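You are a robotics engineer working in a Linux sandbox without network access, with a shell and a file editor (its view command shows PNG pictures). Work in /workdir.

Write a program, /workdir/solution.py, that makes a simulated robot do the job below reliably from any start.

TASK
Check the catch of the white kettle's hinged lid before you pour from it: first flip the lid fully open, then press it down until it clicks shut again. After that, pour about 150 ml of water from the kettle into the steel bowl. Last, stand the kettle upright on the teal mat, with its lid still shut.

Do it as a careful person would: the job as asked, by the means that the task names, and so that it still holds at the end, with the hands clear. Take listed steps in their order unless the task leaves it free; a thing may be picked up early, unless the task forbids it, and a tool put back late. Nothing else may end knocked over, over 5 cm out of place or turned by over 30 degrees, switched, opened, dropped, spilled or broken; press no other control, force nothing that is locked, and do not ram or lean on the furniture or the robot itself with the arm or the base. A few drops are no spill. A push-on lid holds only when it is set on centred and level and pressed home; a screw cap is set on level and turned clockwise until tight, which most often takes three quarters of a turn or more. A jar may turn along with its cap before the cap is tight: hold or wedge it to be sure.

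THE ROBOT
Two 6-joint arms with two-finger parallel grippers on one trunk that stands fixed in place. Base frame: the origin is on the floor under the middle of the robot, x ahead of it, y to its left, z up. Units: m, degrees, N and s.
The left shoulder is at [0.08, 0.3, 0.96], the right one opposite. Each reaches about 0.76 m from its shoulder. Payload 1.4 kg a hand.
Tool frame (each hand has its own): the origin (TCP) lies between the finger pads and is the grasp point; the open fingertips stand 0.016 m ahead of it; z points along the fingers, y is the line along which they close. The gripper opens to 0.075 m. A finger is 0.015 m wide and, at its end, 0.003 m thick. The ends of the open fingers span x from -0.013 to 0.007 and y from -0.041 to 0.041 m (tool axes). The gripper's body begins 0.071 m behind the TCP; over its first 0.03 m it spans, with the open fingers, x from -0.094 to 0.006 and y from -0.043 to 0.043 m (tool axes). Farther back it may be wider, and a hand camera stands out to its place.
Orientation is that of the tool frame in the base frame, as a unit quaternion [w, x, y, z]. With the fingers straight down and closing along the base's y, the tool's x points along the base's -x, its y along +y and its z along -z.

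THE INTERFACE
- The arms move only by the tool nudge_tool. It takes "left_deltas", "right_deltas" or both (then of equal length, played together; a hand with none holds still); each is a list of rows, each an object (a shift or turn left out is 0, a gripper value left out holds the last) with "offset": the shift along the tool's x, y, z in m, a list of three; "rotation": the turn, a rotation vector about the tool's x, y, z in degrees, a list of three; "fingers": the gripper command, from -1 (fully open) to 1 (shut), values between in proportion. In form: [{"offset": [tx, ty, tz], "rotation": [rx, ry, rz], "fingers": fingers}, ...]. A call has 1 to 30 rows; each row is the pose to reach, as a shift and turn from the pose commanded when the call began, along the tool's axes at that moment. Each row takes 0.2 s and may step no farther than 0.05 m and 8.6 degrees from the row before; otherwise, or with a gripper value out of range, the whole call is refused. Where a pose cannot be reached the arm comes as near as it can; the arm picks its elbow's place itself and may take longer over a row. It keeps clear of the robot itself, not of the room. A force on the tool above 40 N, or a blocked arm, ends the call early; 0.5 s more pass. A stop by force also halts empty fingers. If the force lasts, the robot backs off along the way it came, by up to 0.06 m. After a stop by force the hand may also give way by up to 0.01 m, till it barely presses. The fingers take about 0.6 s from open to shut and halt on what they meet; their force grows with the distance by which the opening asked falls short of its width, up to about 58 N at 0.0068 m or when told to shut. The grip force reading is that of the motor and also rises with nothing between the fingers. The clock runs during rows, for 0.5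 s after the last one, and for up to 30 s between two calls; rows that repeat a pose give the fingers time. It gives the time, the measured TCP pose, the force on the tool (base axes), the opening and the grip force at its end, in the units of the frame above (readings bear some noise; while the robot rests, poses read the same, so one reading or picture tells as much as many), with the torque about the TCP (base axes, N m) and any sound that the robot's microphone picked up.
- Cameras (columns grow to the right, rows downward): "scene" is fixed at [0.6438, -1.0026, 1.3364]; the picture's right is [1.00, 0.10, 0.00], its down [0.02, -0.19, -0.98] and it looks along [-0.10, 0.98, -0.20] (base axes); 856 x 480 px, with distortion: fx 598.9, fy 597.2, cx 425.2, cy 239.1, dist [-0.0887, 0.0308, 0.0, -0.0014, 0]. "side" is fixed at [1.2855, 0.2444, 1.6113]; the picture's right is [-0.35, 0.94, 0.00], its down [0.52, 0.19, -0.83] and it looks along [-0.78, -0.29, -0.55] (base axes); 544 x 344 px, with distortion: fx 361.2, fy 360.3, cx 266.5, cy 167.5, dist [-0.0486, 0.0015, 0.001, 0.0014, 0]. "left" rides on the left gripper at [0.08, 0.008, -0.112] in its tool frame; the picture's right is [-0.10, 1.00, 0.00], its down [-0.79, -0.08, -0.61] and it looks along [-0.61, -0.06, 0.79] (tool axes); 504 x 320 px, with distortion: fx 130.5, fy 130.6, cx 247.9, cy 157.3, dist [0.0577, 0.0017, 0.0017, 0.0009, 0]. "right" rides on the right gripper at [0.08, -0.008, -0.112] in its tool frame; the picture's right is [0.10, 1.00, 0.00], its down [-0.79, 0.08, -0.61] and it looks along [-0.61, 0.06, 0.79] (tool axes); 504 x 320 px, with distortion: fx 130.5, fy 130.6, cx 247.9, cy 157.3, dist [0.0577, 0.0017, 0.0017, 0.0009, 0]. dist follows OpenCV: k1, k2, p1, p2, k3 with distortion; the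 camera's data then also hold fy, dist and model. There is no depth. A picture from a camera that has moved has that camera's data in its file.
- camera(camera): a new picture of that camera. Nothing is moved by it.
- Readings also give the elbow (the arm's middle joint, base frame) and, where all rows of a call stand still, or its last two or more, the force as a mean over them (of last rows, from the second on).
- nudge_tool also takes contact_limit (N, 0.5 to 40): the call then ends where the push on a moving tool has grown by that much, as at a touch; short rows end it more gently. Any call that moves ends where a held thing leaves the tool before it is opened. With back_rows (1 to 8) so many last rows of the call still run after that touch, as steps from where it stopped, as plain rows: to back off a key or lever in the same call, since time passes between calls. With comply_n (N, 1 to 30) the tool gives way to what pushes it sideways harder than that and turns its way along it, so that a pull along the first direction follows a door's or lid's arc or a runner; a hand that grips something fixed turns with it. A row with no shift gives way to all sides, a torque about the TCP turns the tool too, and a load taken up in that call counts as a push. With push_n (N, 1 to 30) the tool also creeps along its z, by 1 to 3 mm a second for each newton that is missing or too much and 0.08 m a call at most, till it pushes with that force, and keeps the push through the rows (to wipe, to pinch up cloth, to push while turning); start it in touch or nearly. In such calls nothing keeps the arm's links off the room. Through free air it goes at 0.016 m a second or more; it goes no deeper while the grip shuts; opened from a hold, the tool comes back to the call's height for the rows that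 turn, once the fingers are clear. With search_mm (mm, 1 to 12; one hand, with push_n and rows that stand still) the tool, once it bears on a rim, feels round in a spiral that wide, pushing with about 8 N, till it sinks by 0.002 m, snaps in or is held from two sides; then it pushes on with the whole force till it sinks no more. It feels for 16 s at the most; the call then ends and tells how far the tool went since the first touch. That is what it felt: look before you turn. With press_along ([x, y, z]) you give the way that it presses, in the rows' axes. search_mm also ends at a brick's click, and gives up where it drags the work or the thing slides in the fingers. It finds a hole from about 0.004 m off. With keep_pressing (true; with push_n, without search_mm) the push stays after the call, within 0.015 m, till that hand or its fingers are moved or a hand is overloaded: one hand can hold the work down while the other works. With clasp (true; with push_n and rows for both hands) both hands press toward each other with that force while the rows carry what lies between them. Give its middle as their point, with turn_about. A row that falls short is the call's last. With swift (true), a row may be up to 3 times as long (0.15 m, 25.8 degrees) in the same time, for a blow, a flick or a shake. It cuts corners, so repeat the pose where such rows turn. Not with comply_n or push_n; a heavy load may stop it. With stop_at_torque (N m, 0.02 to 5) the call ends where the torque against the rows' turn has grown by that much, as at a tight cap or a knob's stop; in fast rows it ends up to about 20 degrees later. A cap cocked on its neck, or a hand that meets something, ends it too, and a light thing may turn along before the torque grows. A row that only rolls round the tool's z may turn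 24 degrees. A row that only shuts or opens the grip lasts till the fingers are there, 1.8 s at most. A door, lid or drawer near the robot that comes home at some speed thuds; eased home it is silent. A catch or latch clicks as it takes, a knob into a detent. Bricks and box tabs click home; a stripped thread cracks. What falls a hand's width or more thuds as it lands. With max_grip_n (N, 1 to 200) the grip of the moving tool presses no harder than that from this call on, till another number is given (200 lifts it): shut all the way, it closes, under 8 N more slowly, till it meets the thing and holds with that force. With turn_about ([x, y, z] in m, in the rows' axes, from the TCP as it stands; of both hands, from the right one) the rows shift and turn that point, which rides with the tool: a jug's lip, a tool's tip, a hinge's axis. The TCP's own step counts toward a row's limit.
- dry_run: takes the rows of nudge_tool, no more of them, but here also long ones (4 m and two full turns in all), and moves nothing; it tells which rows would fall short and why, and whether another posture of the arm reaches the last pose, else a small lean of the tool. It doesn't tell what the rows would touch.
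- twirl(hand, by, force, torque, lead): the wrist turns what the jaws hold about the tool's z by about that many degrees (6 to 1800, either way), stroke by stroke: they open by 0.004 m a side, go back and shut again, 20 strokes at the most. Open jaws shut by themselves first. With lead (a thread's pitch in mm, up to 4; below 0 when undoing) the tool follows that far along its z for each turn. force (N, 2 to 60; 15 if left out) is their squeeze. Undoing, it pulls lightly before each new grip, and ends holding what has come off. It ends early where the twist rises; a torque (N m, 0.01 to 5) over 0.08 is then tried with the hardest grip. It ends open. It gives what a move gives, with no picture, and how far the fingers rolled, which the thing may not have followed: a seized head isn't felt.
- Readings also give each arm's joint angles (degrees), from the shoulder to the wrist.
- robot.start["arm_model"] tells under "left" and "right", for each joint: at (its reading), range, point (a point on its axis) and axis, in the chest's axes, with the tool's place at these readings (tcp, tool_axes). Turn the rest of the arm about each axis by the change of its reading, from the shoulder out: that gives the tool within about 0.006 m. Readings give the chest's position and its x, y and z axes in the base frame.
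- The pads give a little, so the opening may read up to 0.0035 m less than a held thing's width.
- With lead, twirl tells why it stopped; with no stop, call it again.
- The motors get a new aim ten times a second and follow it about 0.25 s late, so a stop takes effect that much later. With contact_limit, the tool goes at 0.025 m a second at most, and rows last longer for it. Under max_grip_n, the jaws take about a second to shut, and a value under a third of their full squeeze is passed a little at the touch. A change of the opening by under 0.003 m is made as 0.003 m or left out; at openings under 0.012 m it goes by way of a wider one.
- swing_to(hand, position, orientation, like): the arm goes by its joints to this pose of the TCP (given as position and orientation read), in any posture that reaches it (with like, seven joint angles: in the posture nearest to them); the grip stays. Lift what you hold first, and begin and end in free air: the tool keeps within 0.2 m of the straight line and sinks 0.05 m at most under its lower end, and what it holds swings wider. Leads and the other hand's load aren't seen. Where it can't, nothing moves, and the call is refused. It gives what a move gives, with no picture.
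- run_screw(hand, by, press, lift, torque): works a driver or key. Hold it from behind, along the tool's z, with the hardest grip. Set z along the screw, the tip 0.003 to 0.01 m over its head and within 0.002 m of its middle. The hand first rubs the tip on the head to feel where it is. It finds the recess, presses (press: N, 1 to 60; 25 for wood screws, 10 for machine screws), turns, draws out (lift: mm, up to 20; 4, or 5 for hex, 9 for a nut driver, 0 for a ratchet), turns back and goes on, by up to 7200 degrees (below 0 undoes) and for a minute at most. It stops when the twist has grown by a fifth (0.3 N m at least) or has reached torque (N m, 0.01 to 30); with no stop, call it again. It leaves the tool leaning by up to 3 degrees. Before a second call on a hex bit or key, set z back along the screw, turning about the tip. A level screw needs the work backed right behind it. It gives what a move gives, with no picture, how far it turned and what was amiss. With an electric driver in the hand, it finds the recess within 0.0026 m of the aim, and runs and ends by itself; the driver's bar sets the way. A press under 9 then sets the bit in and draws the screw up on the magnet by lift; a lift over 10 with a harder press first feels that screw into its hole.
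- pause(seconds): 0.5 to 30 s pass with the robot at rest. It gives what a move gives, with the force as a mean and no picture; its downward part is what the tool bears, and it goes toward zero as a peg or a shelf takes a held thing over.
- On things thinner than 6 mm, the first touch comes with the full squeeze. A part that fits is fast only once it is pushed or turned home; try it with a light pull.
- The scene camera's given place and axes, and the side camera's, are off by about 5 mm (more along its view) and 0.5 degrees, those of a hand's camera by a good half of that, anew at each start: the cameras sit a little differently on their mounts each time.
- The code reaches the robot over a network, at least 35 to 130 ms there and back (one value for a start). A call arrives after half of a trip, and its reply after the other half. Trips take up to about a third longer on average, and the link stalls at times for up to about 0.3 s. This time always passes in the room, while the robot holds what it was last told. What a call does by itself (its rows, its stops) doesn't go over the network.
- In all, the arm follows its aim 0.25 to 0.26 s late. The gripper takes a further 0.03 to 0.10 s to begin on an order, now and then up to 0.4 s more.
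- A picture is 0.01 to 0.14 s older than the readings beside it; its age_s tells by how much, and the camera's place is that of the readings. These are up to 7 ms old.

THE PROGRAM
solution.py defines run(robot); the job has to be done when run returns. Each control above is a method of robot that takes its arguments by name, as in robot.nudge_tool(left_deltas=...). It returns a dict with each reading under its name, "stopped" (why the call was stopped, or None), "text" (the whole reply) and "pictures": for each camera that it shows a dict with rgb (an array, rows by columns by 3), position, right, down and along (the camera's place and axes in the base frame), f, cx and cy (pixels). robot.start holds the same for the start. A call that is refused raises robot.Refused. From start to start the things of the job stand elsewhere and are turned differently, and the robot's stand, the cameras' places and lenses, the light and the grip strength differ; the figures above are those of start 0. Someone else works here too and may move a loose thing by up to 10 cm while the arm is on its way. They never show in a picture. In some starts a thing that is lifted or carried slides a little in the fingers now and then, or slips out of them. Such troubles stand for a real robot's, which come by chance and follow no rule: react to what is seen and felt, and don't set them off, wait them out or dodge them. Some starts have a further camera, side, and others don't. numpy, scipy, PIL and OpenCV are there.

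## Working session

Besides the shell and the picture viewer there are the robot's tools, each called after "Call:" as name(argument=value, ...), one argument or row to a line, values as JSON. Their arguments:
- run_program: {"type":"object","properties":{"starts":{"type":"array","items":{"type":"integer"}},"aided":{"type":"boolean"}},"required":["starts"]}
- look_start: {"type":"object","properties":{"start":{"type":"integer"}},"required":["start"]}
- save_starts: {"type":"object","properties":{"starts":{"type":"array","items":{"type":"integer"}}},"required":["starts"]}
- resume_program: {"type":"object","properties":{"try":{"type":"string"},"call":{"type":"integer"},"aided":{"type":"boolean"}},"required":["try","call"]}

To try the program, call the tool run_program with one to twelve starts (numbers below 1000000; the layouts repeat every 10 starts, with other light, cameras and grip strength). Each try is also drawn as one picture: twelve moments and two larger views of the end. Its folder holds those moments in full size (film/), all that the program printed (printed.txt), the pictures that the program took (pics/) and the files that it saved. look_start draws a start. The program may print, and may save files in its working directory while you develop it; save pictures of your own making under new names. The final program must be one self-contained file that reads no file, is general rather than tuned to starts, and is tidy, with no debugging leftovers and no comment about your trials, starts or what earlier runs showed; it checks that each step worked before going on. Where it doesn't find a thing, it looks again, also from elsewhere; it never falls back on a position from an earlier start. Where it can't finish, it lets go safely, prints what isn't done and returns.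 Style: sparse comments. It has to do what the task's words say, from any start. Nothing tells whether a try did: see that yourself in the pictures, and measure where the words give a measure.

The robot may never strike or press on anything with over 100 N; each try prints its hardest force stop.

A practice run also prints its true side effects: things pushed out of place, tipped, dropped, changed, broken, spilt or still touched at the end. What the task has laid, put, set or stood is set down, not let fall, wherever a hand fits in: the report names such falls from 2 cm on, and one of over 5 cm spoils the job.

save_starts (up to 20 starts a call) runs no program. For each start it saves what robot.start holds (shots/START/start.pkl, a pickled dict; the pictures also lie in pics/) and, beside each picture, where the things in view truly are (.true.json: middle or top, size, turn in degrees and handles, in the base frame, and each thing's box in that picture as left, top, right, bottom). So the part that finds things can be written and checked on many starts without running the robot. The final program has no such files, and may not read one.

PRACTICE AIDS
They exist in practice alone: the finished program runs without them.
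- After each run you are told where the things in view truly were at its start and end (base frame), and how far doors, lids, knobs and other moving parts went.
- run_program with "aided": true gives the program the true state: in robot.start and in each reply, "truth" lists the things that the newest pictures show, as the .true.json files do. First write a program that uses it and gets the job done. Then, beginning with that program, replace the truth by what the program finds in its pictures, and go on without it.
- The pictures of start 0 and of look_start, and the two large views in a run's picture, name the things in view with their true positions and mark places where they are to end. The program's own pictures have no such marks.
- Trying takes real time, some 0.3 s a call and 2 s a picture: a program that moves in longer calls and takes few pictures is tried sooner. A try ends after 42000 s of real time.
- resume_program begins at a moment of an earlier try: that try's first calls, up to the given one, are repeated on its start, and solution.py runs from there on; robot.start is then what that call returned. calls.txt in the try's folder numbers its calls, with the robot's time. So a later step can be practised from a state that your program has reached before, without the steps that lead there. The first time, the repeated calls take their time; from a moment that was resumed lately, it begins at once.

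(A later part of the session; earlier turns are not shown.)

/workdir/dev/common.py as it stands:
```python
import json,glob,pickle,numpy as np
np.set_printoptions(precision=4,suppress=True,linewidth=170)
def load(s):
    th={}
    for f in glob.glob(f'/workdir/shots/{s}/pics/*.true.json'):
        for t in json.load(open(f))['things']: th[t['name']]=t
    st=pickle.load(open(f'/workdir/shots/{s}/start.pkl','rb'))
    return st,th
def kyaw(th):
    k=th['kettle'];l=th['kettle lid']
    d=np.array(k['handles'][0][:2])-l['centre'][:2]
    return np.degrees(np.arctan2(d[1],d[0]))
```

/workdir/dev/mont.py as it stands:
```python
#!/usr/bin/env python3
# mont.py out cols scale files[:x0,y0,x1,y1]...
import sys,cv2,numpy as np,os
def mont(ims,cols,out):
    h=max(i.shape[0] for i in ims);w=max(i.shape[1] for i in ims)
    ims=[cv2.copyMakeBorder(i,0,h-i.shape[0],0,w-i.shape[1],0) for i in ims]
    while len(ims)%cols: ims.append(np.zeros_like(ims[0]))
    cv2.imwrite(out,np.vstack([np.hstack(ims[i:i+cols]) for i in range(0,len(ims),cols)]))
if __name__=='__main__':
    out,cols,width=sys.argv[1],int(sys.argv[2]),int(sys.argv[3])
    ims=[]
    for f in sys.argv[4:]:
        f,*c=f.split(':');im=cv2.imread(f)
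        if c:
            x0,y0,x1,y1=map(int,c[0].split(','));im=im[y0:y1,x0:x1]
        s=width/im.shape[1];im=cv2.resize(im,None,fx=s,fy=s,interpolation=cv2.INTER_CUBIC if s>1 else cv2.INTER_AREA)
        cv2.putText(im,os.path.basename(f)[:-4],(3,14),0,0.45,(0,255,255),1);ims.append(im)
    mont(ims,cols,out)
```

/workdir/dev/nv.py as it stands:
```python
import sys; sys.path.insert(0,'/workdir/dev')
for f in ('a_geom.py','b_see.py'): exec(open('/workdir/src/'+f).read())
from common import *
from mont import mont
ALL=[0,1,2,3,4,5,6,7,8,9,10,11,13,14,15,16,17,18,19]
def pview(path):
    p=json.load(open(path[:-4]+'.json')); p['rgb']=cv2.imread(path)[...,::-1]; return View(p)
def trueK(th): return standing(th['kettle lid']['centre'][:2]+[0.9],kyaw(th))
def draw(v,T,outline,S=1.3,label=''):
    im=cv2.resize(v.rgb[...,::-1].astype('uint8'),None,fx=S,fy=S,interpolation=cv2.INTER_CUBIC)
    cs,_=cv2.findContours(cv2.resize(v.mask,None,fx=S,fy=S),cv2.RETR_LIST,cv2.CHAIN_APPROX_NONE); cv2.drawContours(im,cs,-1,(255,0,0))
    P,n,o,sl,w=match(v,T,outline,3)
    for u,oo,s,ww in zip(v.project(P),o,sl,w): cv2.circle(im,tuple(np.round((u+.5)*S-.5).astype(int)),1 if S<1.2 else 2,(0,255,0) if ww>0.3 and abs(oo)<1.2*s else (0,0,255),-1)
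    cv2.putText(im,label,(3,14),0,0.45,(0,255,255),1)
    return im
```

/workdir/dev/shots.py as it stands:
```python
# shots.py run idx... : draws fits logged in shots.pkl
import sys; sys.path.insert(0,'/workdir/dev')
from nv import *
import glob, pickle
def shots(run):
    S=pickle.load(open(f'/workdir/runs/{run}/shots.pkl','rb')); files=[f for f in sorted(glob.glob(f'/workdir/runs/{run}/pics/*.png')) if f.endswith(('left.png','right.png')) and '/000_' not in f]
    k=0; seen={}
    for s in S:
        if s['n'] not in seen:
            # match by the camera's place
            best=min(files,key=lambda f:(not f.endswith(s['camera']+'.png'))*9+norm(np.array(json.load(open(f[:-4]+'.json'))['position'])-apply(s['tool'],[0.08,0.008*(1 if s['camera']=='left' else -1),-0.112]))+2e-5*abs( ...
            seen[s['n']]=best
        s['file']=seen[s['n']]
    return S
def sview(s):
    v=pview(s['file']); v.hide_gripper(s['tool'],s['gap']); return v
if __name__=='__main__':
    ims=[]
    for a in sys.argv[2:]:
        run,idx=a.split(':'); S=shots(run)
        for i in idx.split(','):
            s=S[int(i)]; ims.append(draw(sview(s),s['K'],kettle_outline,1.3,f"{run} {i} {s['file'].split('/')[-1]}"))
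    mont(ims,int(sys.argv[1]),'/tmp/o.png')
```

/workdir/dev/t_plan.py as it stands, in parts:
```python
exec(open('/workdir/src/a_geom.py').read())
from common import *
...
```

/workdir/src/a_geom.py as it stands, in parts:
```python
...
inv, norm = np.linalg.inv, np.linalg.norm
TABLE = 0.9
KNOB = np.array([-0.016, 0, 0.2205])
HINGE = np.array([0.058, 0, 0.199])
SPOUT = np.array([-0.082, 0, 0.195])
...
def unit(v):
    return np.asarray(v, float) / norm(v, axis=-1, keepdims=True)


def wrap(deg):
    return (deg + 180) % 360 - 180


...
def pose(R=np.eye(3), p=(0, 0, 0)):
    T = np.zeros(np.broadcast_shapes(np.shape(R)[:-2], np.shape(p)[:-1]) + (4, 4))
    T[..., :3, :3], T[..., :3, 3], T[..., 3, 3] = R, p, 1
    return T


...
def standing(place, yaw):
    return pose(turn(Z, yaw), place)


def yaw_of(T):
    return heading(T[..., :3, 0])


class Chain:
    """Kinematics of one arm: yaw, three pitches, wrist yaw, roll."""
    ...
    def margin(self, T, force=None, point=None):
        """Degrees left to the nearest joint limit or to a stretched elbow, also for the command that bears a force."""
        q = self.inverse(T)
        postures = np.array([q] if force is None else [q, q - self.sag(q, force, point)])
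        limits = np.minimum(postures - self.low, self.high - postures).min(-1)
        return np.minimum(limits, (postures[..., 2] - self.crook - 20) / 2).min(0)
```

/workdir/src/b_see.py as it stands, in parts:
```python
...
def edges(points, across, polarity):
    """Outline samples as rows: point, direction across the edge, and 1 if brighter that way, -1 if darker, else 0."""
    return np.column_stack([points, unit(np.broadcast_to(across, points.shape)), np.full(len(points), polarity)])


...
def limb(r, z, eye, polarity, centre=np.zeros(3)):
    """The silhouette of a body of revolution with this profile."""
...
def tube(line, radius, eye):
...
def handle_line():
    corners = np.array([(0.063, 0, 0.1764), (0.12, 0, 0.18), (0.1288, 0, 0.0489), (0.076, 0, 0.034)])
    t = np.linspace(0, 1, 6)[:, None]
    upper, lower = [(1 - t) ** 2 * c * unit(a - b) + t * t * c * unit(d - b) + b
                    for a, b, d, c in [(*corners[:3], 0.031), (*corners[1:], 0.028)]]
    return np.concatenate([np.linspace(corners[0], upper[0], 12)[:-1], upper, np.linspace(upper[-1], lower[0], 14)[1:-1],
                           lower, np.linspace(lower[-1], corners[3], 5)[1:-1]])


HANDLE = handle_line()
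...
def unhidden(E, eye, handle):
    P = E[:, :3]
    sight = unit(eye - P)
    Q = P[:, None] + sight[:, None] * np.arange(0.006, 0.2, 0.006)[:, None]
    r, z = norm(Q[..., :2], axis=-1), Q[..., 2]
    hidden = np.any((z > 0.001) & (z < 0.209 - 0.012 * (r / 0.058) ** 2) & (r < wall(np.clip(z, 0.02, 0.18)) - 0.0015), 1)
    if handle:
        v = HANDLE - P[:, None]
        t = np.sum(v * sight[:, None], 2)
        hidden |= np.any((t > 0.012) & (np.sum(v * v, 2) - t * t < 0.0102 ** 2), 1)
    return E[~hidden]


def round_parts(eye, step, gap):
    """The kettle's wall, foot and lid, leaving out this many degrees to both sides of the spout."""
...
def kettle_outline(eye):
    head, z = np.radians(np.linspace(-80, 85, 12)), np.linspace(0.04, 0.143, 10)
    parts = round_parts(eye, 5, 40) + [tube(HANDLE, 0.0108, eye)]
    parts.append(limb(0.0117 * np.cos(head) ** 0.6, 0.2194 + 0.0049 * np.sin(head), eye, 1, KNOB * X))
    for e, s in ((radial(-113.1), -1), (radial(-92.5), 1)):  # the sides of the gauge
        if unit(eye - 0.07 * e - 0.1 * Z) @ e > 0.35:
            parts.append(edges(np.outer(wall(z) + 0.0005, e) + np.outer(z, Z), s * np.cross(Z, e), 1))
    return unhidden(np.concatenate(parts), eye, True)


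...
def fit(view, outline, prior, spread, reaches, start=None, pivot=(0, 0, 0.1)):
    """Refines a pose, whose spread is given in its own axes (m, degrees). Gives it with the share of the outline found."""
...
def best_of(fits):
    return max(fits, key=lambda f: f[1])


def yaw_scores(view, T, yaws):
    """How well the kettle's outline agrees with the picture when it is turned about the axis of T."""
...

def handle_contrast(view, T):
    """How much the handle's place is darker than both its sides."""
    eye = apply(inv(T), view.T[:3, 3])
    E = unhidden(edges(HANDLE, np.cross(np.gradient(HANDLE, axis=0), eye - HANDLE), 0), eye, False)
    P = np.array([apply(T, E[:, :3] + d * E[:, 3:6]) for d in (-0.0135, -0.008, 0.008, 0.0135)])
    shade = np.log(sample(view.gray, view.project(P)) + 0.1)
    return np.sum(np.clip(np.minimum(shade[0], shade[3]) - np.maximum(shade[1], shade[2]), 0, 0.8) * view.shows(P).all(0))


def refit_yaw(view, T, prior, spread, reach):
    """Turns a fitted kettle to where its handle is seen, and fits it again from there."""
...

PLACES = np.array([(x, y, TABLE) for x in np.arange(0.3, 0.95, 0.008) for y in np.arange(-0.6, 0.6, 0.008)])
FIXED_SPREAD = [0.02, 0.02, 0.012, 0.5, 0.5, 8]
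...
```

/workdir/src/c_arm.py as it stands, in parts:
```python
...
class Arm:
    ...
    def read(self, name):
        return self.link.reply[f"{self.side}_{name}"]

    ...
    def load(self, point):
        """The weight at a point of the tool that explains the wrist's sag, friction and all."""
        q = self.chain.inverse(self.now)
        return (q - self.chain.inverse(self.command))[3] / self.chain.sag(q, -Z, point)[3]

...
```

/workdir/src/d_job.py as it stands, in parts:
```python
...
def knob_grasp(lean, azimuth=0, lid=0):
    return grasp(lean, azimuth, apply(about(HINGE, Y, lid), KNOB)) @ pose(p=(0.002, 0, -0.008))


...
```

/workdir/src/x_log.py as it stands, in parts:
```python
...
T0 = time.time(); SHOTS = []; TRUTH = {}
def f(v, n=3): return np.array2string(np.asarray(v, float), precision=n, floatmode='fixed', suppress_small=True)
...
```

View /tmp/o.png

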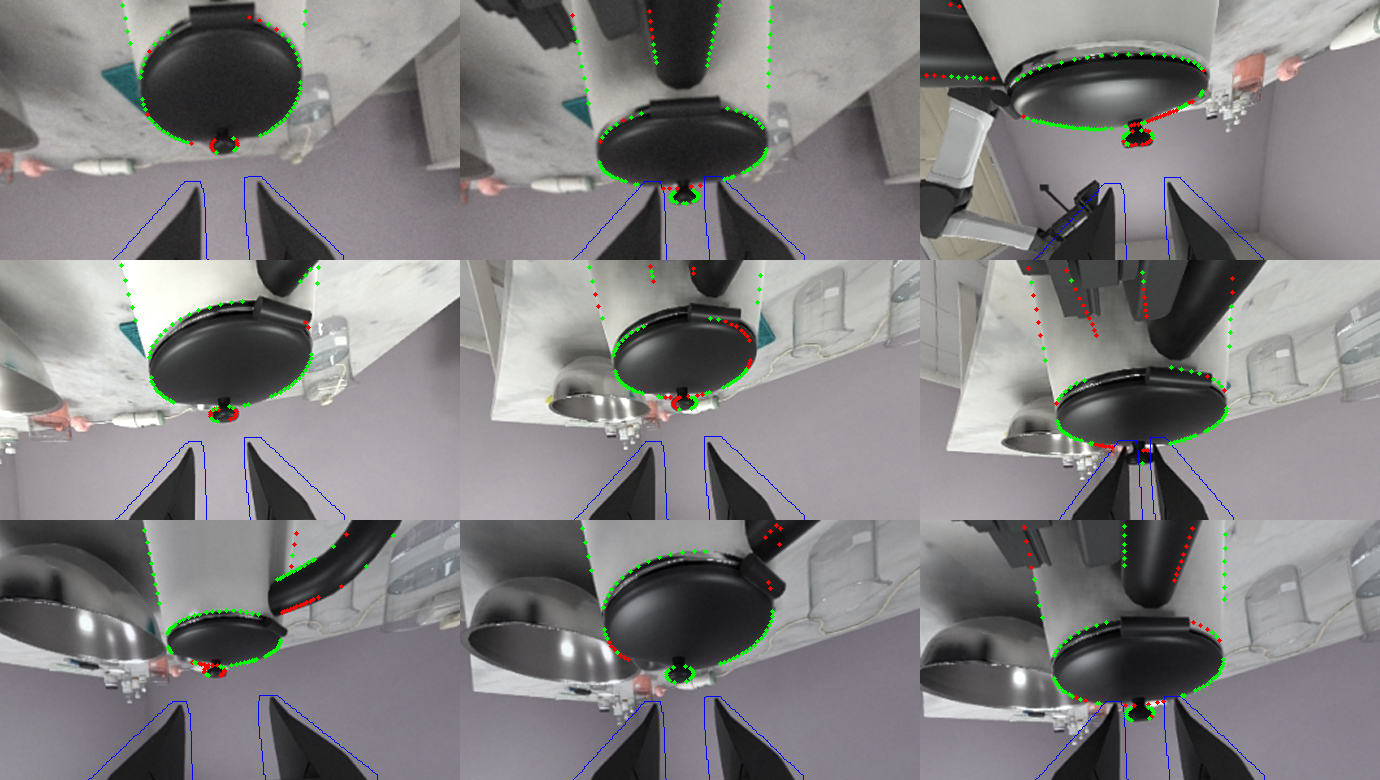

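```bash
cd /workdir; cat > /tmp/h2.py <<'EOF'
import sys; sys.path.insert(0,'/workdir/dev')
from shots import *
import nv
HS = [0.015, 0.015, 0.015, 3, 3, 4]
D=[]
for run,idx in (('023_start2',(0,9,10,11,19,20,1,2)),('023_start4',(0,4,5,8,10,11,15,16,17,27,28,29,20)),('023_start5',(0,3,4,5,15,16,17,8)),('023_start0',(0,3,4,5,9,10,11))):
    S=shots(run)
    for i in idx:
        s=S[i]; th={t['name']:t for t in s['truth']}; D.append((run,i,sview(s),s['K'],th['kettle']['yaw']))
par=dict(r0=0.0108,r1=0.0108,z0=0.1764,z1=0.18,x1=0.12,kx=-0.016,kz=0.2194,kr=0.0117,c=0.031)
def mk(p):
    corners = np.array([(0.063, 0, p['z0']), (p['x1'], 0, p['z1']), (0.1288, 0, 0.0489), (0.076, 0, 0.034)])
    t = np.linspace(0, 1, 6)[:, None]
    upper, lower = [(1 - t) ** 2 * c * unit(a - b) + t * t * c * unit(d - b) + b for a, b, d, c in [(*corners[:3], p['c']), (*corners[1:], 0.028)]]
    H=np.concatenate([np.linspace(corners[0], upper[0], 12)[:-1], upper, np.linspace(upper[-1], lower[0], 14)[1:-1], lower, np.linspace(lower[-1], corners[3], 5)[1:-1]])
    def outline(eye):
        head, z = np.radians(np.linspace(-80, 85, 12)), np.linspace(0.04, 0.143, 10)
        parts = round_parts(eye, 5, 40) + [tube(H[:12], p['r0'], eye), tube(H[12:], p['r1'], eye)]
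        parts.append(limb(p['kr'] * np.cos(head) ** 0.6, p['kz'] + 0.0049 * np.sin(head), eye, 1, p['kx'] * X))
        return unhidden(np.concatenate(parts), eye, True)
    return outline
def run(p,Ts=None):
    o=mk(p); out=[]
    for j,(r,i,v,K,ty) in enumerate(D):
        if Ts: out.append(fit(v,o,Ts[j],HS,(4,3,3)))
        else: out.append(best_of([fit(v,o,K@standing((0,0,0),ty+d-yaw_of(K)),HS,(8,6,4,3,3)) for d in (-7,-4,-1,2)]))
    return out
base=run(par); Ts=[b[0] for b in base]; best=np.mean([b[1] for b in run(par,Ts)]); print(best)
for it in range(3):
    for k in par:
        for d in (0.0006,-0.0006):
            moved=False
            while True:
                q=dict(par); q[k]+=d*(5 if k=='c' else 1); r=run(q,Ts); sc=np.mean([b[1] for b in r])
                if sc>best+0.0005: best=sc; par=q; moved=True
                else: break
            if moved: break
    base=run(par); Ts=[b[0] for b in base]; best=np.mean([b[1] for b in run(par,Ts)])
    print(round(best,3),{k:round(v,4) for k,v in par.items()},flush=True)
print([(r[-1],i,round(wrap(yaw_of(T)-ty)),round(b[1],2)) for (r,i,v,K,ty),T,b in zip(D,Ts,base)])
o=mk(par); mont([draw(D[j][2],Ts[j],o,1.3)[:260,100:560] for j in (0,2,9,11,13,17,21,24,26,29,31,34)],3,'/tmp/o.png')
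EOF
time python3 /tmp/h2.py
```

```text
0.7143097337713408
0.776 {'r0': 0.0114, 'r1': 0.0108, 'z0': 0.1764, 'z1': 0.1818, 'x1': 0.12, 'kx': -0.013, 'kz': 0.2206, 'kr': 0.0117, 'c': 0.034}
0.779 {'r0': 0.0114, 'r1': 0.0108, 'z0': 0.177, 'z1': 0.1818, 'x1': 0.1194, 'kx': -0.0124, 'kz': 0.2206, 'kr': 0.0117, 'c': 0.034}
0.783 {'r0': 0.0114, 'r1': 0.0114, 'z0': 0.177, 'z1': 0.1824, 'x1': 0.1194, 'kx': -0.0124, 'kz': 0.2206, 'kr': 0.0117, 'c': 0.034}
[('2', 0, 1, np.float64(0.83)), ('2', 9, 1, np.float64(0.82)), ('2', 10, 1, np.float64(0.84)), ('2', 11, 1, np.float64(0.84)), ('2', 19, 3, np.float64(0.71)), ('2', 20, 2, np.float64(0.72)), ('2', 1, -2, np.float64(0.8)), ('2', 2, -5, np.float64(0.77)), ('4', 0, 0, np.float64(0.74)), ('4', 4, 0, np.float64(0.72)), ('4', 5, -3, np.float64(0.78)), ('4', 8, -1, np.float64(0.91)), ('4', 10, -1, np.float64(0.77)), ('4', 11, -1, np.float64(0.72)), ('4', 15, -1, np.float64(0.88)), ('4', 16, -1, np.float64(0.79)), ('4', 17, 0, np.float64(0.82)), ('4', 27, -1, np.float64(0.82)), ('4', 28, -1, np.float64(0.76)), ('4', 29, -1, np.float64(0.74)), ('4', 20, -5, np.float64(0.76)), ('5', 0, -1, np.float64(0.86)), ('5', 3, -1, np.float64(0.88)), ('5', 4, -1, np.float64(0.83)), ('5', 5, -1, np.float64(0.82)), ('5', 15, -1, np.float64(0.82)), ('5', 16, -1, np.float64(0.82)), ('5', 17, -1, np.float64(0.81)), ('5', 8, -6, np.float64(0.69)), ('0', 0, 0, np.float64(0.85)), ('0', 3, 1, np.float64(0.7)), ('0', 4, -4, np.float64(0.73)), ('0', 5, -2, np.float64(0.73)), ('0', 9, 1, np.float64(0.73)), ('0', 10, 1, np.float64(0.75)), ('0', 11, 1, np.float64(0.73))]
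real	0m44.712s
user	0m43.221s
sys	0m1.533s
```

View /tmp/o.png

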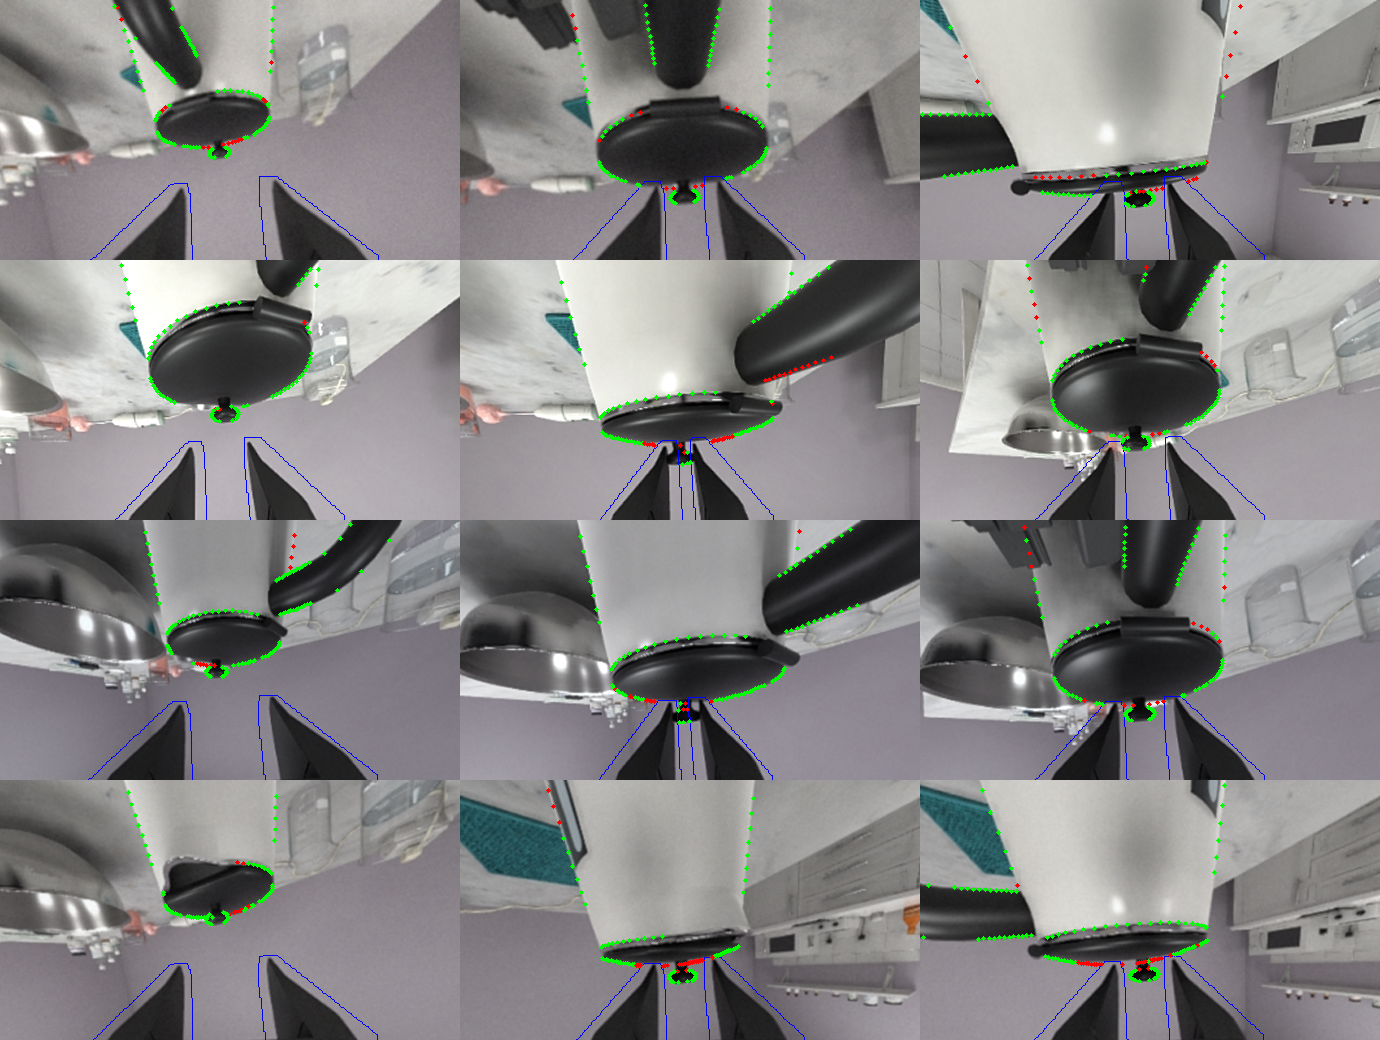

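```bash
cd /workdir; python3 - <<'EOF'
p='src/b_see.py'; s=open(p).read()
s=s.replace("[(0.063, 0, 0.1764), (0.12, 0, 0.18),","[(0.063, 0, 0.177), (0.1194, 0, 0.1824),").replace("(*corners[:3], 0.031)","(*corners[:3], 0.034)")
s=s.replace("tube(HANDLE, 0.0108, eye)","tube(HANDLE, 0.0114, eye)").replace("0.0102 ** 2","0.0107 ** 2").replace("0.2194 + 0.0049","KNOB[2] + 0.0049")
s=s.replace("(-0.0135, -0.008, 0.008, 0.0135)","(-0.015, -0.0075, 0.0075, 0.015)")
open(p,'w').write(s)
p='src/a_geom.py'; s=open(p).read()
s=s.replace("KNOB = np.array([-0.016, 0, 0.2205])","KNOB = np.array([-0.0124, 0, 0.2206])").replace("HINGE = np.array([0.058, 0, 0.199])","HINGE = np.array([0.059, 0, 0.199])")
open(p,'w').write(s)
EOF
cat > /tmp/h.py <<'EOF'
import sys; sys.path.insert(0,'/workdir/dev')
from shots import *
HS = [0.015, 0.015, 0.015, 3, 3, 4]
ims=[]
for run in ('023_start2','023_start4','023_start5','023_start0'):
  out=[]
  for i,s in enumerate(shots(run)):
    if s['tag']!='sight': continue
    v=sview(s); K=s['K']; T0,s0=fit(v,kettle_outline,K,HS,(6,4,3,3,3)); T,sc=refit_yaw(v,T0,K,HS,24)
    th={t['name']:t for t in s['truth']}
    ty=th['kettle']['yaw'] if 'kettle' in th else np.nan
    out.append(f"{i}{s['camera'][0]} {wrap(yaw_of(T0)-ty):.0f}({s0:.2f})>{wrap(yaw_of(T)-ty):.0f}({sc:.2f})")
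  print(run,'  '.join(out))
EOF
python3 /tmp/h.py; ls runs/023_start0/pics | tail -8;  python3 dev/mont.py /tmp/o.png 2 650 $(ls runs/023_start0/pics/*_right.png | tail -1) runs/023_start0/film/$(ls runs/023_start0/film | tail -1); ls runs/023_start0/film
```

```text
023_start2 0l 1(0.83)>1(0.83)  1r -2(0.80)>-3(0.79)  2r -6(0.77)>-9(0.73)  3r -5(0.77)>-7(0.75)  4r -2(0.72)>-6(0.65)  6l 7(0.77)>7(0.77)  7l 8(0.81)>9(0.78)  8l 8(0.82)>9(0.80)  9l 6(0.68)>1(0.82)  10l 3(0.66)>1(0.84)  11l 4(0.67)>1(0.83)  19l 3(0.69)>4(0.70)  20l -2(0.67)>7(0.59)  21l -1(0.68)>5(0.63)  22l 1(0.76)>3(0.72)
023_start4 0l -0(0.74)>-0(0.74)  1l -3(0.66)>-2(0.65)  2l -2(0.66)>4(0.61)  3l -2(0.64)>4(0.52)  4l 0(0.73)>9(0.61)  5l 0(0.66)>8(0.61)  6l -8(0.67)>-7(0.65)  7l -6(0.73)>-4(0.76)  8l -3(0.83)>-1(0.91)  9l -1(0.81)>-1(0.81)  10l -1(0.76)>-2(0.76)  11l -1(0.71)>-4(0.70)  12l 3(0.82)>4(0.83)  13l 3(0.84)>4(0.84)  14l 5(0.80)>5(0.79)  15l 5(0.71)>-1(0.88)  16l 6(0.58)>-2(0.76)  17l 9(0.62)>-1(0.76)  18l 11(0.76)>11(0.75)  19r -0(0.82)>-2(0.82)  20r -2(0.75)>-3(0.75)  21r -4(0.76)>-5(0.76)  22r 0(0.68)>-5(0.63)  24l 17(0.61)>17(0.61)  25l 18(0.64)>18(0.64)  26l 20(0.64)>21(0.62)  27l 21(0.58)>21(0.58)  28l 20(0.47)>-1(0.77)  29l 23(0.59)>23(0.59)
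023_start5 0l -0(0.84)>-1(0.85)  1l 6(0.76)>6(0.77)  2l 8(0.68)>9(0.67)  3l 8(0.67)>-2(0.87)  4l 9(0.62)>-2(0.80)  5l 13(0.61)>-1(0.79)  6l 12(0.74)>13(0.74)  7r -2(0.70)>-4(0.72)  8r -4(0.69)>-5(0.69)  9r -7(0.71)>-7(0.71)  10r -5(0.70)>-9(0.67)  12l 12(0.68)>12(0.68)  13l 15(0.71)>15(0.70)  14l 14(0.71)>14(0.71)  15l 11(0.67)>11(0.68)  16l 10(0.65)>-1(0.82)  17l 11(0.70)>-1(0.82)
023_start0 0l -0(0.85)>0(0.86)  1l 0(0.71)>1(0.71)  2l 3(0.76)>4(0.77)  3l 2(0.70)>1(0.69)  4l 2(0.72)>2(0.72)  5l 1(0.74)>1(0.74)  6l -11(0.78)>-9(0.79)  7l -13(0.58)>-13(0.57)  8l -12(0.60)>2(0.85)  9l -11(0.54)>2(0.72)  10l -12(0.55)>1(0.75)  11l -13(0.50)>1(0.73)  12l -1(0.76)>-3(0.74)
052_left.json
052_left.png
053_scene.json
053_scene.png
054_side.json
054_side.png
058_right.json
058_right.png
00_0s.png
01_5s.png
02_13s.png
03_20s.png
04_25s.png
05_31s.png
06_37s.png
07_42s.png
08_48s.png
09_60s.png
10_68s.png
11_68s.png
```

View /tmp/o.png

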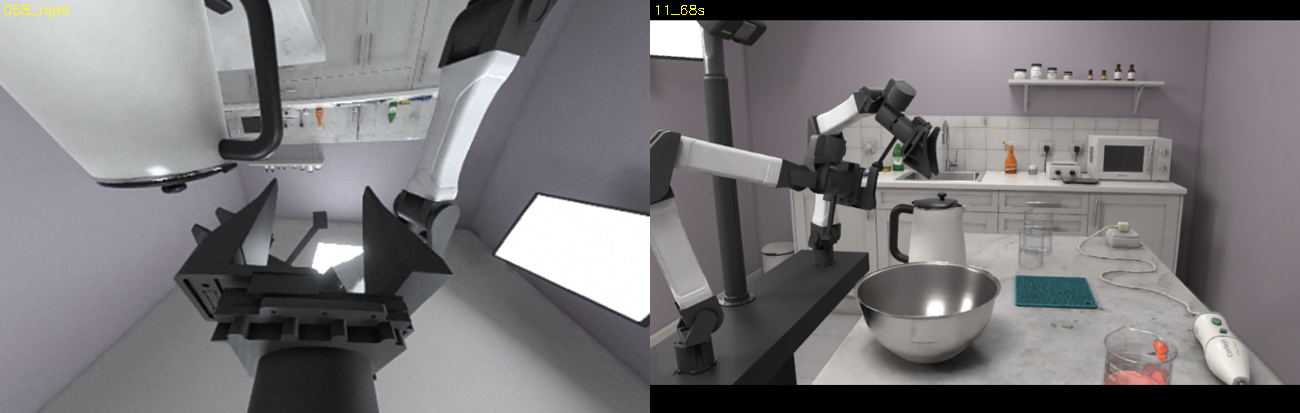

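```bash
cd /workdir; tail -8 runs/023_start0/calls.txt | cut -c1-400; cat runs/023_start0/pics/058_right.json | head -c 600; echo; grep "stroke\|find" runs/023_start0/printed.txt | cut -c1-200;  python3 dev/shots.py 3 023_start2:3,4,5 023_start4:21,22,23 023_start5:9,10,11
```

```text
43 58.3 s nudge_tool
44 59.4 s nudge_tool
45 59.5 s camera
46 60.4 s camera
47 60.6 s camera
48 64.0 s nudge_tool
49 68.2 s nudge_tool
50 68.4 s camera
{"position": [0.2667, -0.0645, 1.0448], "right": [-0.9865, 0.1617, -0.0259], "down": [-0.0866, -0.3812, 0.9204], "along": [0.1389, 0.9102, 0.39], "f": 130.5, "cx": 247.9, "cy": 157.3, "fy": 130.6, "dist": [0.0577, 0.0017, 0.0017, 0.0009, 0], "model": "radial", "age_s": 0.025}
[   4.9    18 #4] find bowl [ 0.488 -0.250  0.900] [np.float64(0.78), np.float64(0.74)] 
[   4.9    20 #4] find kettle [0.452 0.129 0.900] [np.float64(0.44), np.float64(0.63)]  lid -0.0 [0.467, 0.134, 1.099] yaw -3.0 tilt 0 foot 0.9
[   4.9    22 #4] find mat [0.739 0.044 0.900] [np.float64(0.75), np.float64(0.87)] 
[  13.4    33 #8] find kettle [0.451 0.128 0.900] [np.float64(0.43), np.float64(0.63)]  lid -0.0 [0.467, 0.134, 1.099] yaw -3.0 tilt 0 foot 0.9
[  13.4    33 #8] stroke (30, np.float64(215.21318747901213), np.float64(-110.0), array([0., 0., 0.])) margin -171.51755907295092
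[  35.8    74 #28] find kettle [0.462 0.124 0.900] [np.float64(0.46), np.float64(0.58)]  lid -0.0 [0.473, 0.123, 1.099] yaw -98.0 tilt 0 foot 0.9
[  35.8    74 #28] stroke (30, np.float64(316.6546848715963), np.float64(-105.0), array([-0.02,  0.  ,  0.  ])) margin -94.34958102947468
[  59.4   113 #47] find kettle [0.443 0.115 0.900] [np.float64(0.44), np.float64(0.57)]  lid -0.0 [0.451, 0.118, 1.099] yaw 169.0 tilt 0 foot 0.9
```

View /tmp/o.png

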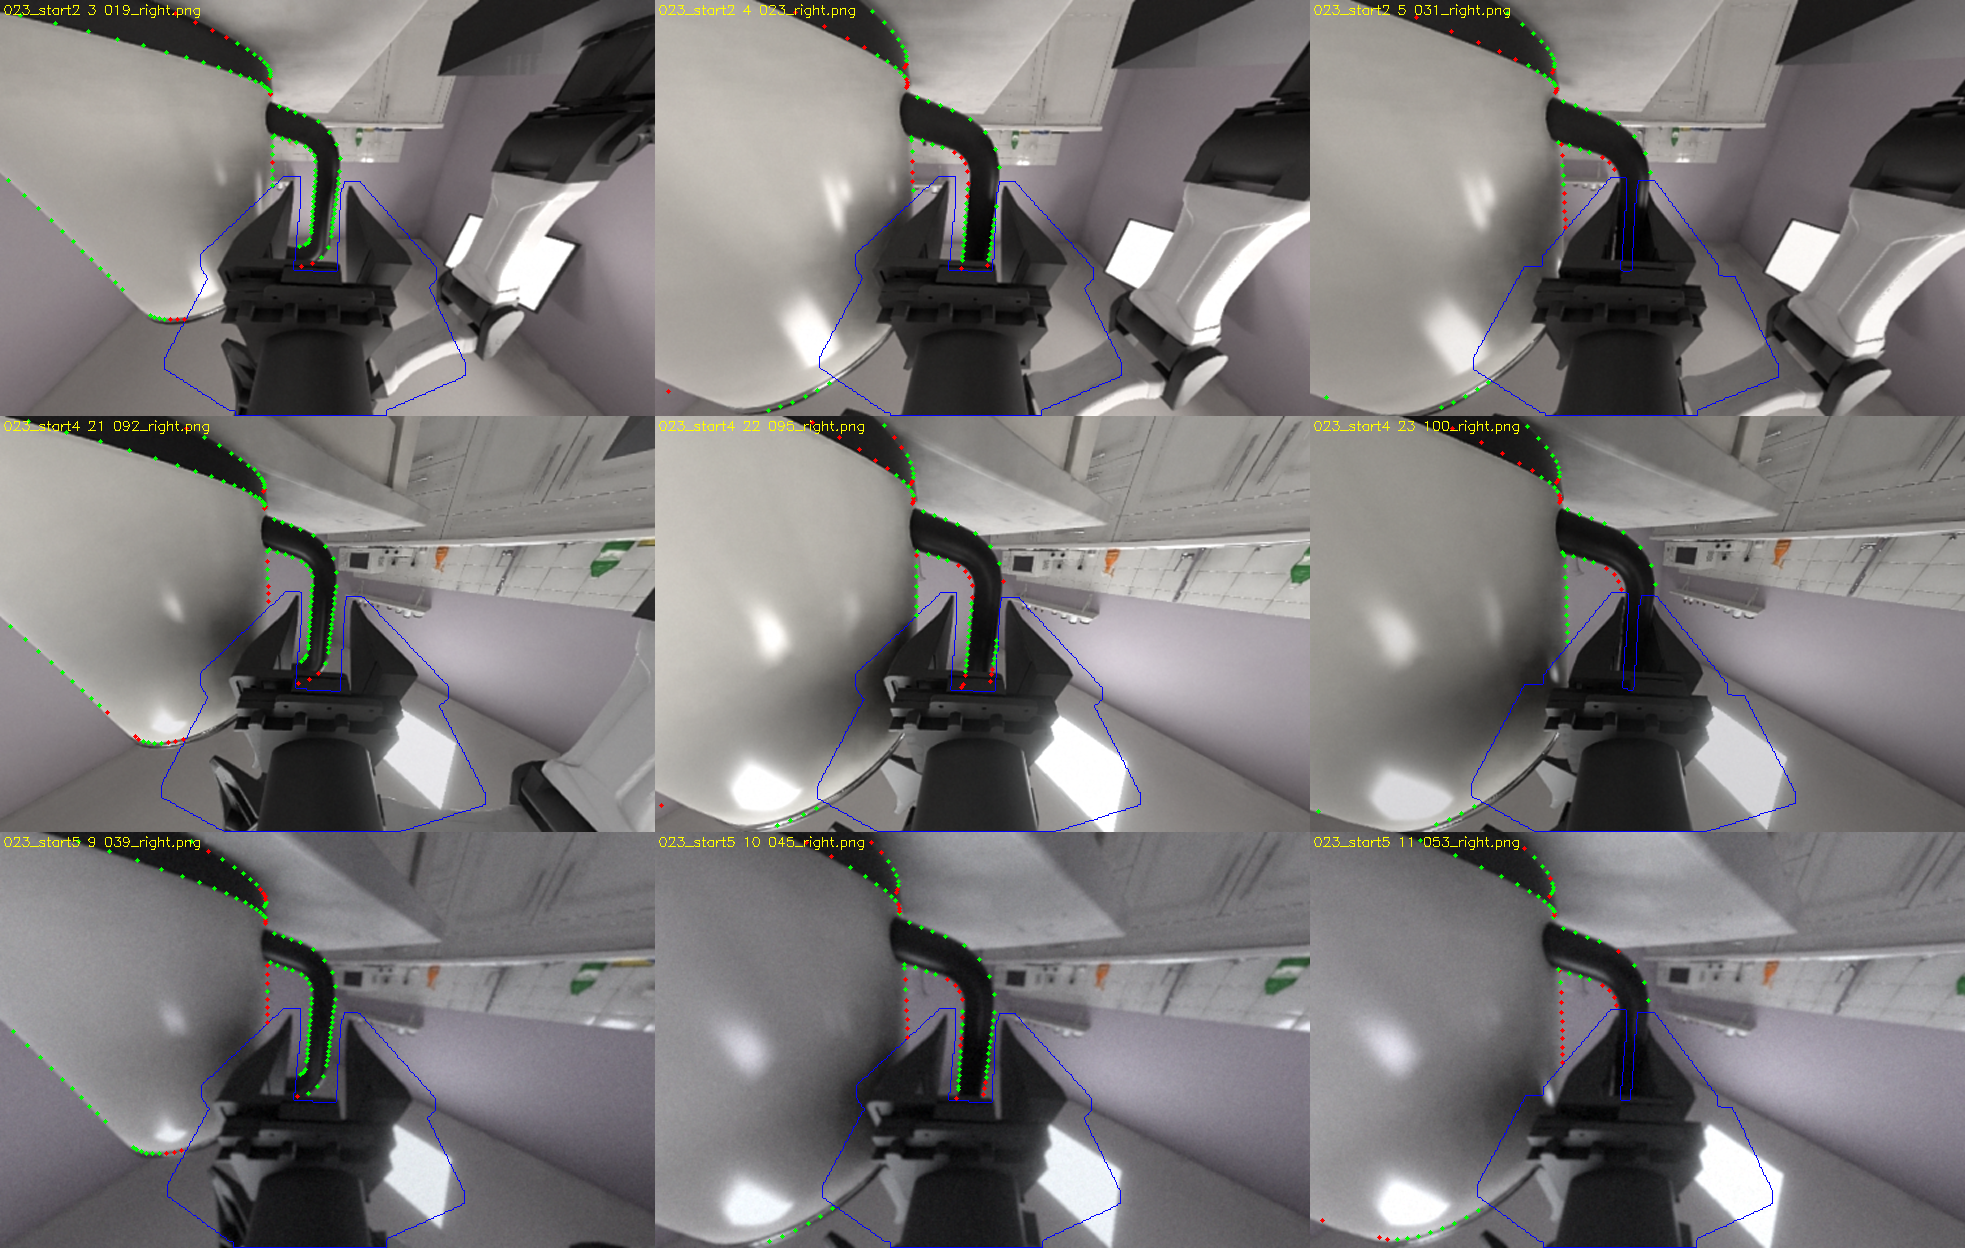

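```bash
cd /workdir; python3 - <<'EOF'
p='src/b_see.py'; s=open(p).read()
s=s.replace("tube(HANDLE, 0.0114, eye)","tube(HANDLE[:14], 0.0114, eye), tube(HANDLE[14:], 0.0108, eye)").replace("0.0107 ** 2","0.0102 ** 2")
open(p,'w').write(s)
EOF
cat > /tmp/h3.py <<'EOF'
import sys; sys.path.insert(0,'/workdir/dev')
from shots import *
v=pview('runs/023_start0/pics/058_right.png'); K=standing((0.451,0.118,0.9),169)
HS = [0.015, 0.015, 0.015, 3, 3, 4]
N=np.array([(0, 0, 0)] + [(x, y, z) for x in (-1, 1) for y in (-1, 1) for z in (-1, 1)]) * 0.011
T,sc=best_of([fit(v,kettle_outline,K,HS,(24,16,12,8,6,4,3,3),K@pose(p=d*2)) for d in N]); print(T,sc,yaw_of(T))
mont([draw(v,K,kettle_outline),draw(v,T,kettle_outline)],2,'/tmp/o.png')
EOF
python3 /tmp/h3.py
```

```text
[[-0.9839 -0.1625 -0.0742  0.4839]
 [ 0.1605 -0.9865  0.0318  0.1086]
 [-0.0784  0.0194  0.9967  0.8964]
 [ 0.      0.      0.      1.    ]] 0.8181075327269436 170.73539992077224
```

View /tmp/o.png

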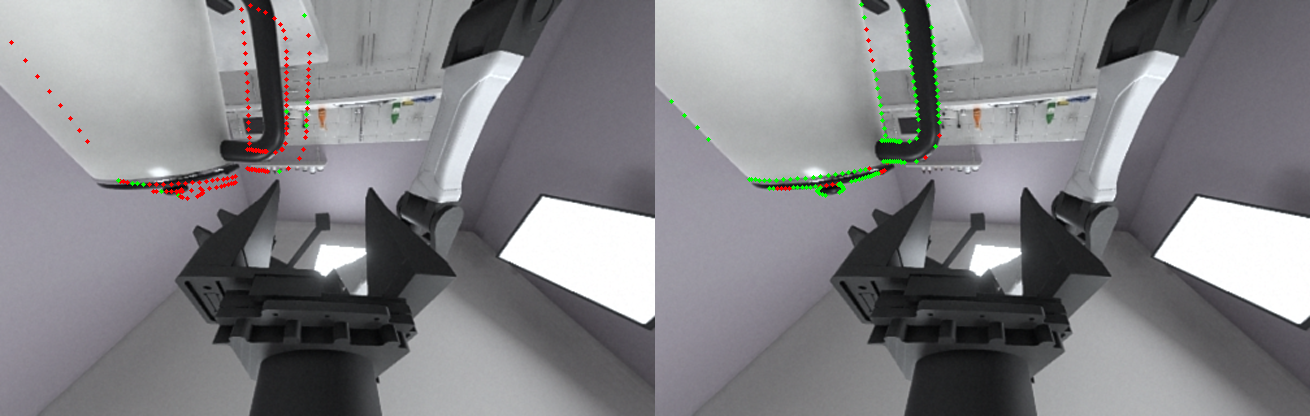

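```bash
cd /workdir; python3 - <<'EOF'
p='src/b_see.py'; s=open(p).read()
a=s.index("def handle_contrast"); b=s.index("PLACES = np")
s=s[:a]+'''def refit_yaw(view, T, prior, spread, turns):
    """Fits the kettle anew from several yaws and keeps the fit that explains most edges."""
    starts = [(prior @ standing((0, 0, 0), yaw_of(inv(prior) @ T) + a), T @ standing((0, 0, 0), a)) for a in turns]
    fits = [fit(view, kettle_outline, turned, spread, (8, 5, 3, 3), start) for turned, start in starts]
    return max(fits, key=lambda f: yaw_scores(view, f[0], [yaw_of(f[0])])[0] - 0.4 * abs(wrap(yaw_of(f[0]) - yaw_of(T))))


'''+s[b:]
open(p,'w').write(s)
EOF
sed -i 's/refit_yaw(v,T0,K,HS,24)/refit_yaw(v,T0,K,HS,range(-18,19,6))/' /tmp/h.py; time python3 /tmp/h.py
```

```text
023_start2 0l 1(0.83)>1(0.83)  1r -2(0.81)>-2(0.81)  2r -4(0.76)>-5(0.75)  3r -3(0.76)>-1(0.79)  4r -0(0.71)>-3(0.68)  6l 7(0.77)>7(0.77)  7l 8(0.81)>3(0.89)  8l 8(0.82)>3(0.90)  9l 6(0.68)>1(0.82)  10l 3(0.66)>1(0.85)  11l 4(0.67)>2(0.84)  19l 2(0.70)>3(0.70)  20l -2(0.69)>-2(0.69)  21l -1(0.70)>-1(0.70)  22l -0(0.79)>0(0.78)
023_start4 0l -0(0.76)>0(0.76)  1l -3(0.66)>-3(0.66)  2l -2(0.66)>-4(0.68)  3l -2(0.64)>-3(0.65)  4l 0(0.73)>-0(0.72)  5l 0(0.66)>-2(0.75)  6l -8(0.67)>-7(0.66)  7l -6(0.73)>-1(0.87)  8l -4(0.83)>-1(0.91)  9l -1(0.81)>-1(0.81)  10l -1(0.76)>-1(0.76)  11l -1(0.71)>-1(0.72)  12l 3(0.82)>4(0.83)  13l 3(0.84)>-1(0.90)  14l 5(0.80)>-1(0.91)  15l 5(0.71)>-1(0.87)  16l 6(0.58)>-1(0.79)  17l 9(0.62)>0(0.81)  18l 11(0.76)>6(0.85)  19r -0(0.82)>-1(0.83)  20r -1(0.76)>-1(0.75)  21r -2(0.75)>-2(0.76)  22r 1(0.69)>1(0.69)  24l 17(0.61)>2(0.78)  25l 18(0.64)>7(0.78)  26l 20(0.64)>9(0.76)  27l 21(0.58)>10(0.63)  28l 20(0.47)>9(0.60)  29l 23(0.59)>23(0.58)
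023_start5 0l -0(0.83)>-1(0.85)  1l 6(0.76)>-1(0.88)  2l 8(0.68)>-1(0.88)  3l 8(0.67)>-1(0.86)  4l 9(0.62)>-1(0.82)  5l 13(0.61)>-0(0.81)  6l 12(0.74)>13(0.75)  7r -1(0.75)>-2(0.76)  8r -3(0.72)>-2(0.72)  9r -4(0.73)>-4(0.74)  10r -4(0.70)>-4(0.66)  12l 12(0.68)>-0(0.83)  13l 15(0.71)>9(0.80)  14l 14(0.71)>2(0.89)  15l 11(0.67)>-1(0.81)  16l 10(0.65)>-1(0.82)  17l 11(0.70)>-1(0.81)
023_start0 0l -1(0.85)>-1(0.85)  1l 0(0.71)>1(0.71)  2l 4(0.77)>0(0.80)  3l 2(0.70)>1(0.70)  4l 2(0.72)>2(0.72)  5l 1(0.74)>2(0.73)  6l -11(0.78)>-9(0.79)  7l -13(0.58)>2(0.82)  8l -12(0.60)>-0(0.76)  9l -10(0.55)>1(0.72)  10l -10(0.55)>2(0.73)  11l -10(0.50)>2(0.70)  12l -1(0.73)>-1(0.74)
real	0m13.217s
user	0m13.258s
sys	0m0.079s
```

```bash
cd /workdir; cat > /tmp/m.py <<'EOF'
import sys; sys.path.insert(0,'/workdir/dev')
for f in ('a_geom.py','b_see.py','c_arm.py','d_job.py'): exec(open('/workdir/src/'+f).read())
from common import *
st,th=load(2); L=Chain(st,'left'); R=Chain(st,'right'); print(L.low,L.high)
for p,yaw in (((.484,.241),180),((.45,.12),170),((.44,.1),135),((.42,.06),135),((.448,.152),167),((.52,.22),175),((.5,.165),190)):
    K=standing((*p,0.9),yaw); print(p,yaw)
    for az in (0,-25):
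        print('   az',az,[(lean,round(float(L.margin(K@knob_grasp(lean,az)))),round(float(L.margin(K@knob_grasp(lean,az),25*Z,np.zeros(3))))) for lean in (35,45,55,65,75,85)])
EOF
python3 /tmp/m.py
```

```text
[-148.  -88.    2.  -88.    2. -118.] [173. 118. 175.  88. 178. 118.]
(0.484, 0.241) 180
   az 0 [(35, 26, 25), (45, 17, 12), (55, 5, -4), (65, -12, -21), (75, -19, -22), (85, -26, -26)]
   az -25 [(35, 25, 24), (45, 16, 10), (55, 3, -6), (65, -13, -21), (75, -20, -23), (85, -27, -27)]
(0.45, 0.12) 170
   az 0 [(35, 25, 24), (45, 16, 11), (55, 4, -5), (65, -13, -21), (75, -20, -22), (85, -26, -26)]
   az -25 [(35, 26, 25), (45, 17, 11), (55, 4, -5), (65, -12, -21), (75, -19, -22), (85, -26, -26)]
(0.44, 0.1) 135
   az 0 [(35, 25, 24), (45, 16, 10), (55, 3, -6), (65, -13, -21), (75, -20, -22), (85, -26, -26)]
   az -25 [(35, 17, 13), (45, 7, -2), (55, -12, -22), (65, -18, -24), (75, -23, -25), (85, -28, -28)]
(0.42, 0.06) 135
   az 0 [(35, 26, 25), (45, 16, 11), (55, 3, -5), (65, -12, -21), (75, -19, -22), (85, -26, -26)]
   az -25 [(35, 19, 17), (45, 10, 2), (55, -10, -21), (65, -16, -23), (75, -22, -24), (85, -27, -27)]
(0.448, 0.152) 167
   az 0 [(35, 28, 25), (45, 19, 12), (55, 8, -2), (65, -13, -22), (75, -20, -23), (85, -27, -27)]
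   az -25 [(35, 27, 24), (45, 18, 11), (55, 7, -4), (65, -14, -22), (75, -21, -24), (85, -27, -27)]
(0.52, 0.22) 175
   az 0 [(35, 22, 22), (45, 11, 9), (55, -10, -16), (65, -10, -18), (75, -17, -19), (85, -24, -24)]
   az -25 [(35, 20, 20), (45, 8, 6), (55, -10, -16), (65, -10, -19), (75, -17, -20), (85, -24, -24)]
(0.5, 0.165) 190
   az 0 [(35, 19, 19), (45, 8, 4), (55, -10, -18), (65, -12, -20), (75, -19, -21), (85, -25, -25)]
   az -25 [(35, 23, 23), (45, 13, 10), (55, -10, -16), (65, -10, -18), (75, -17, -20), (85, -24, -24)]
```

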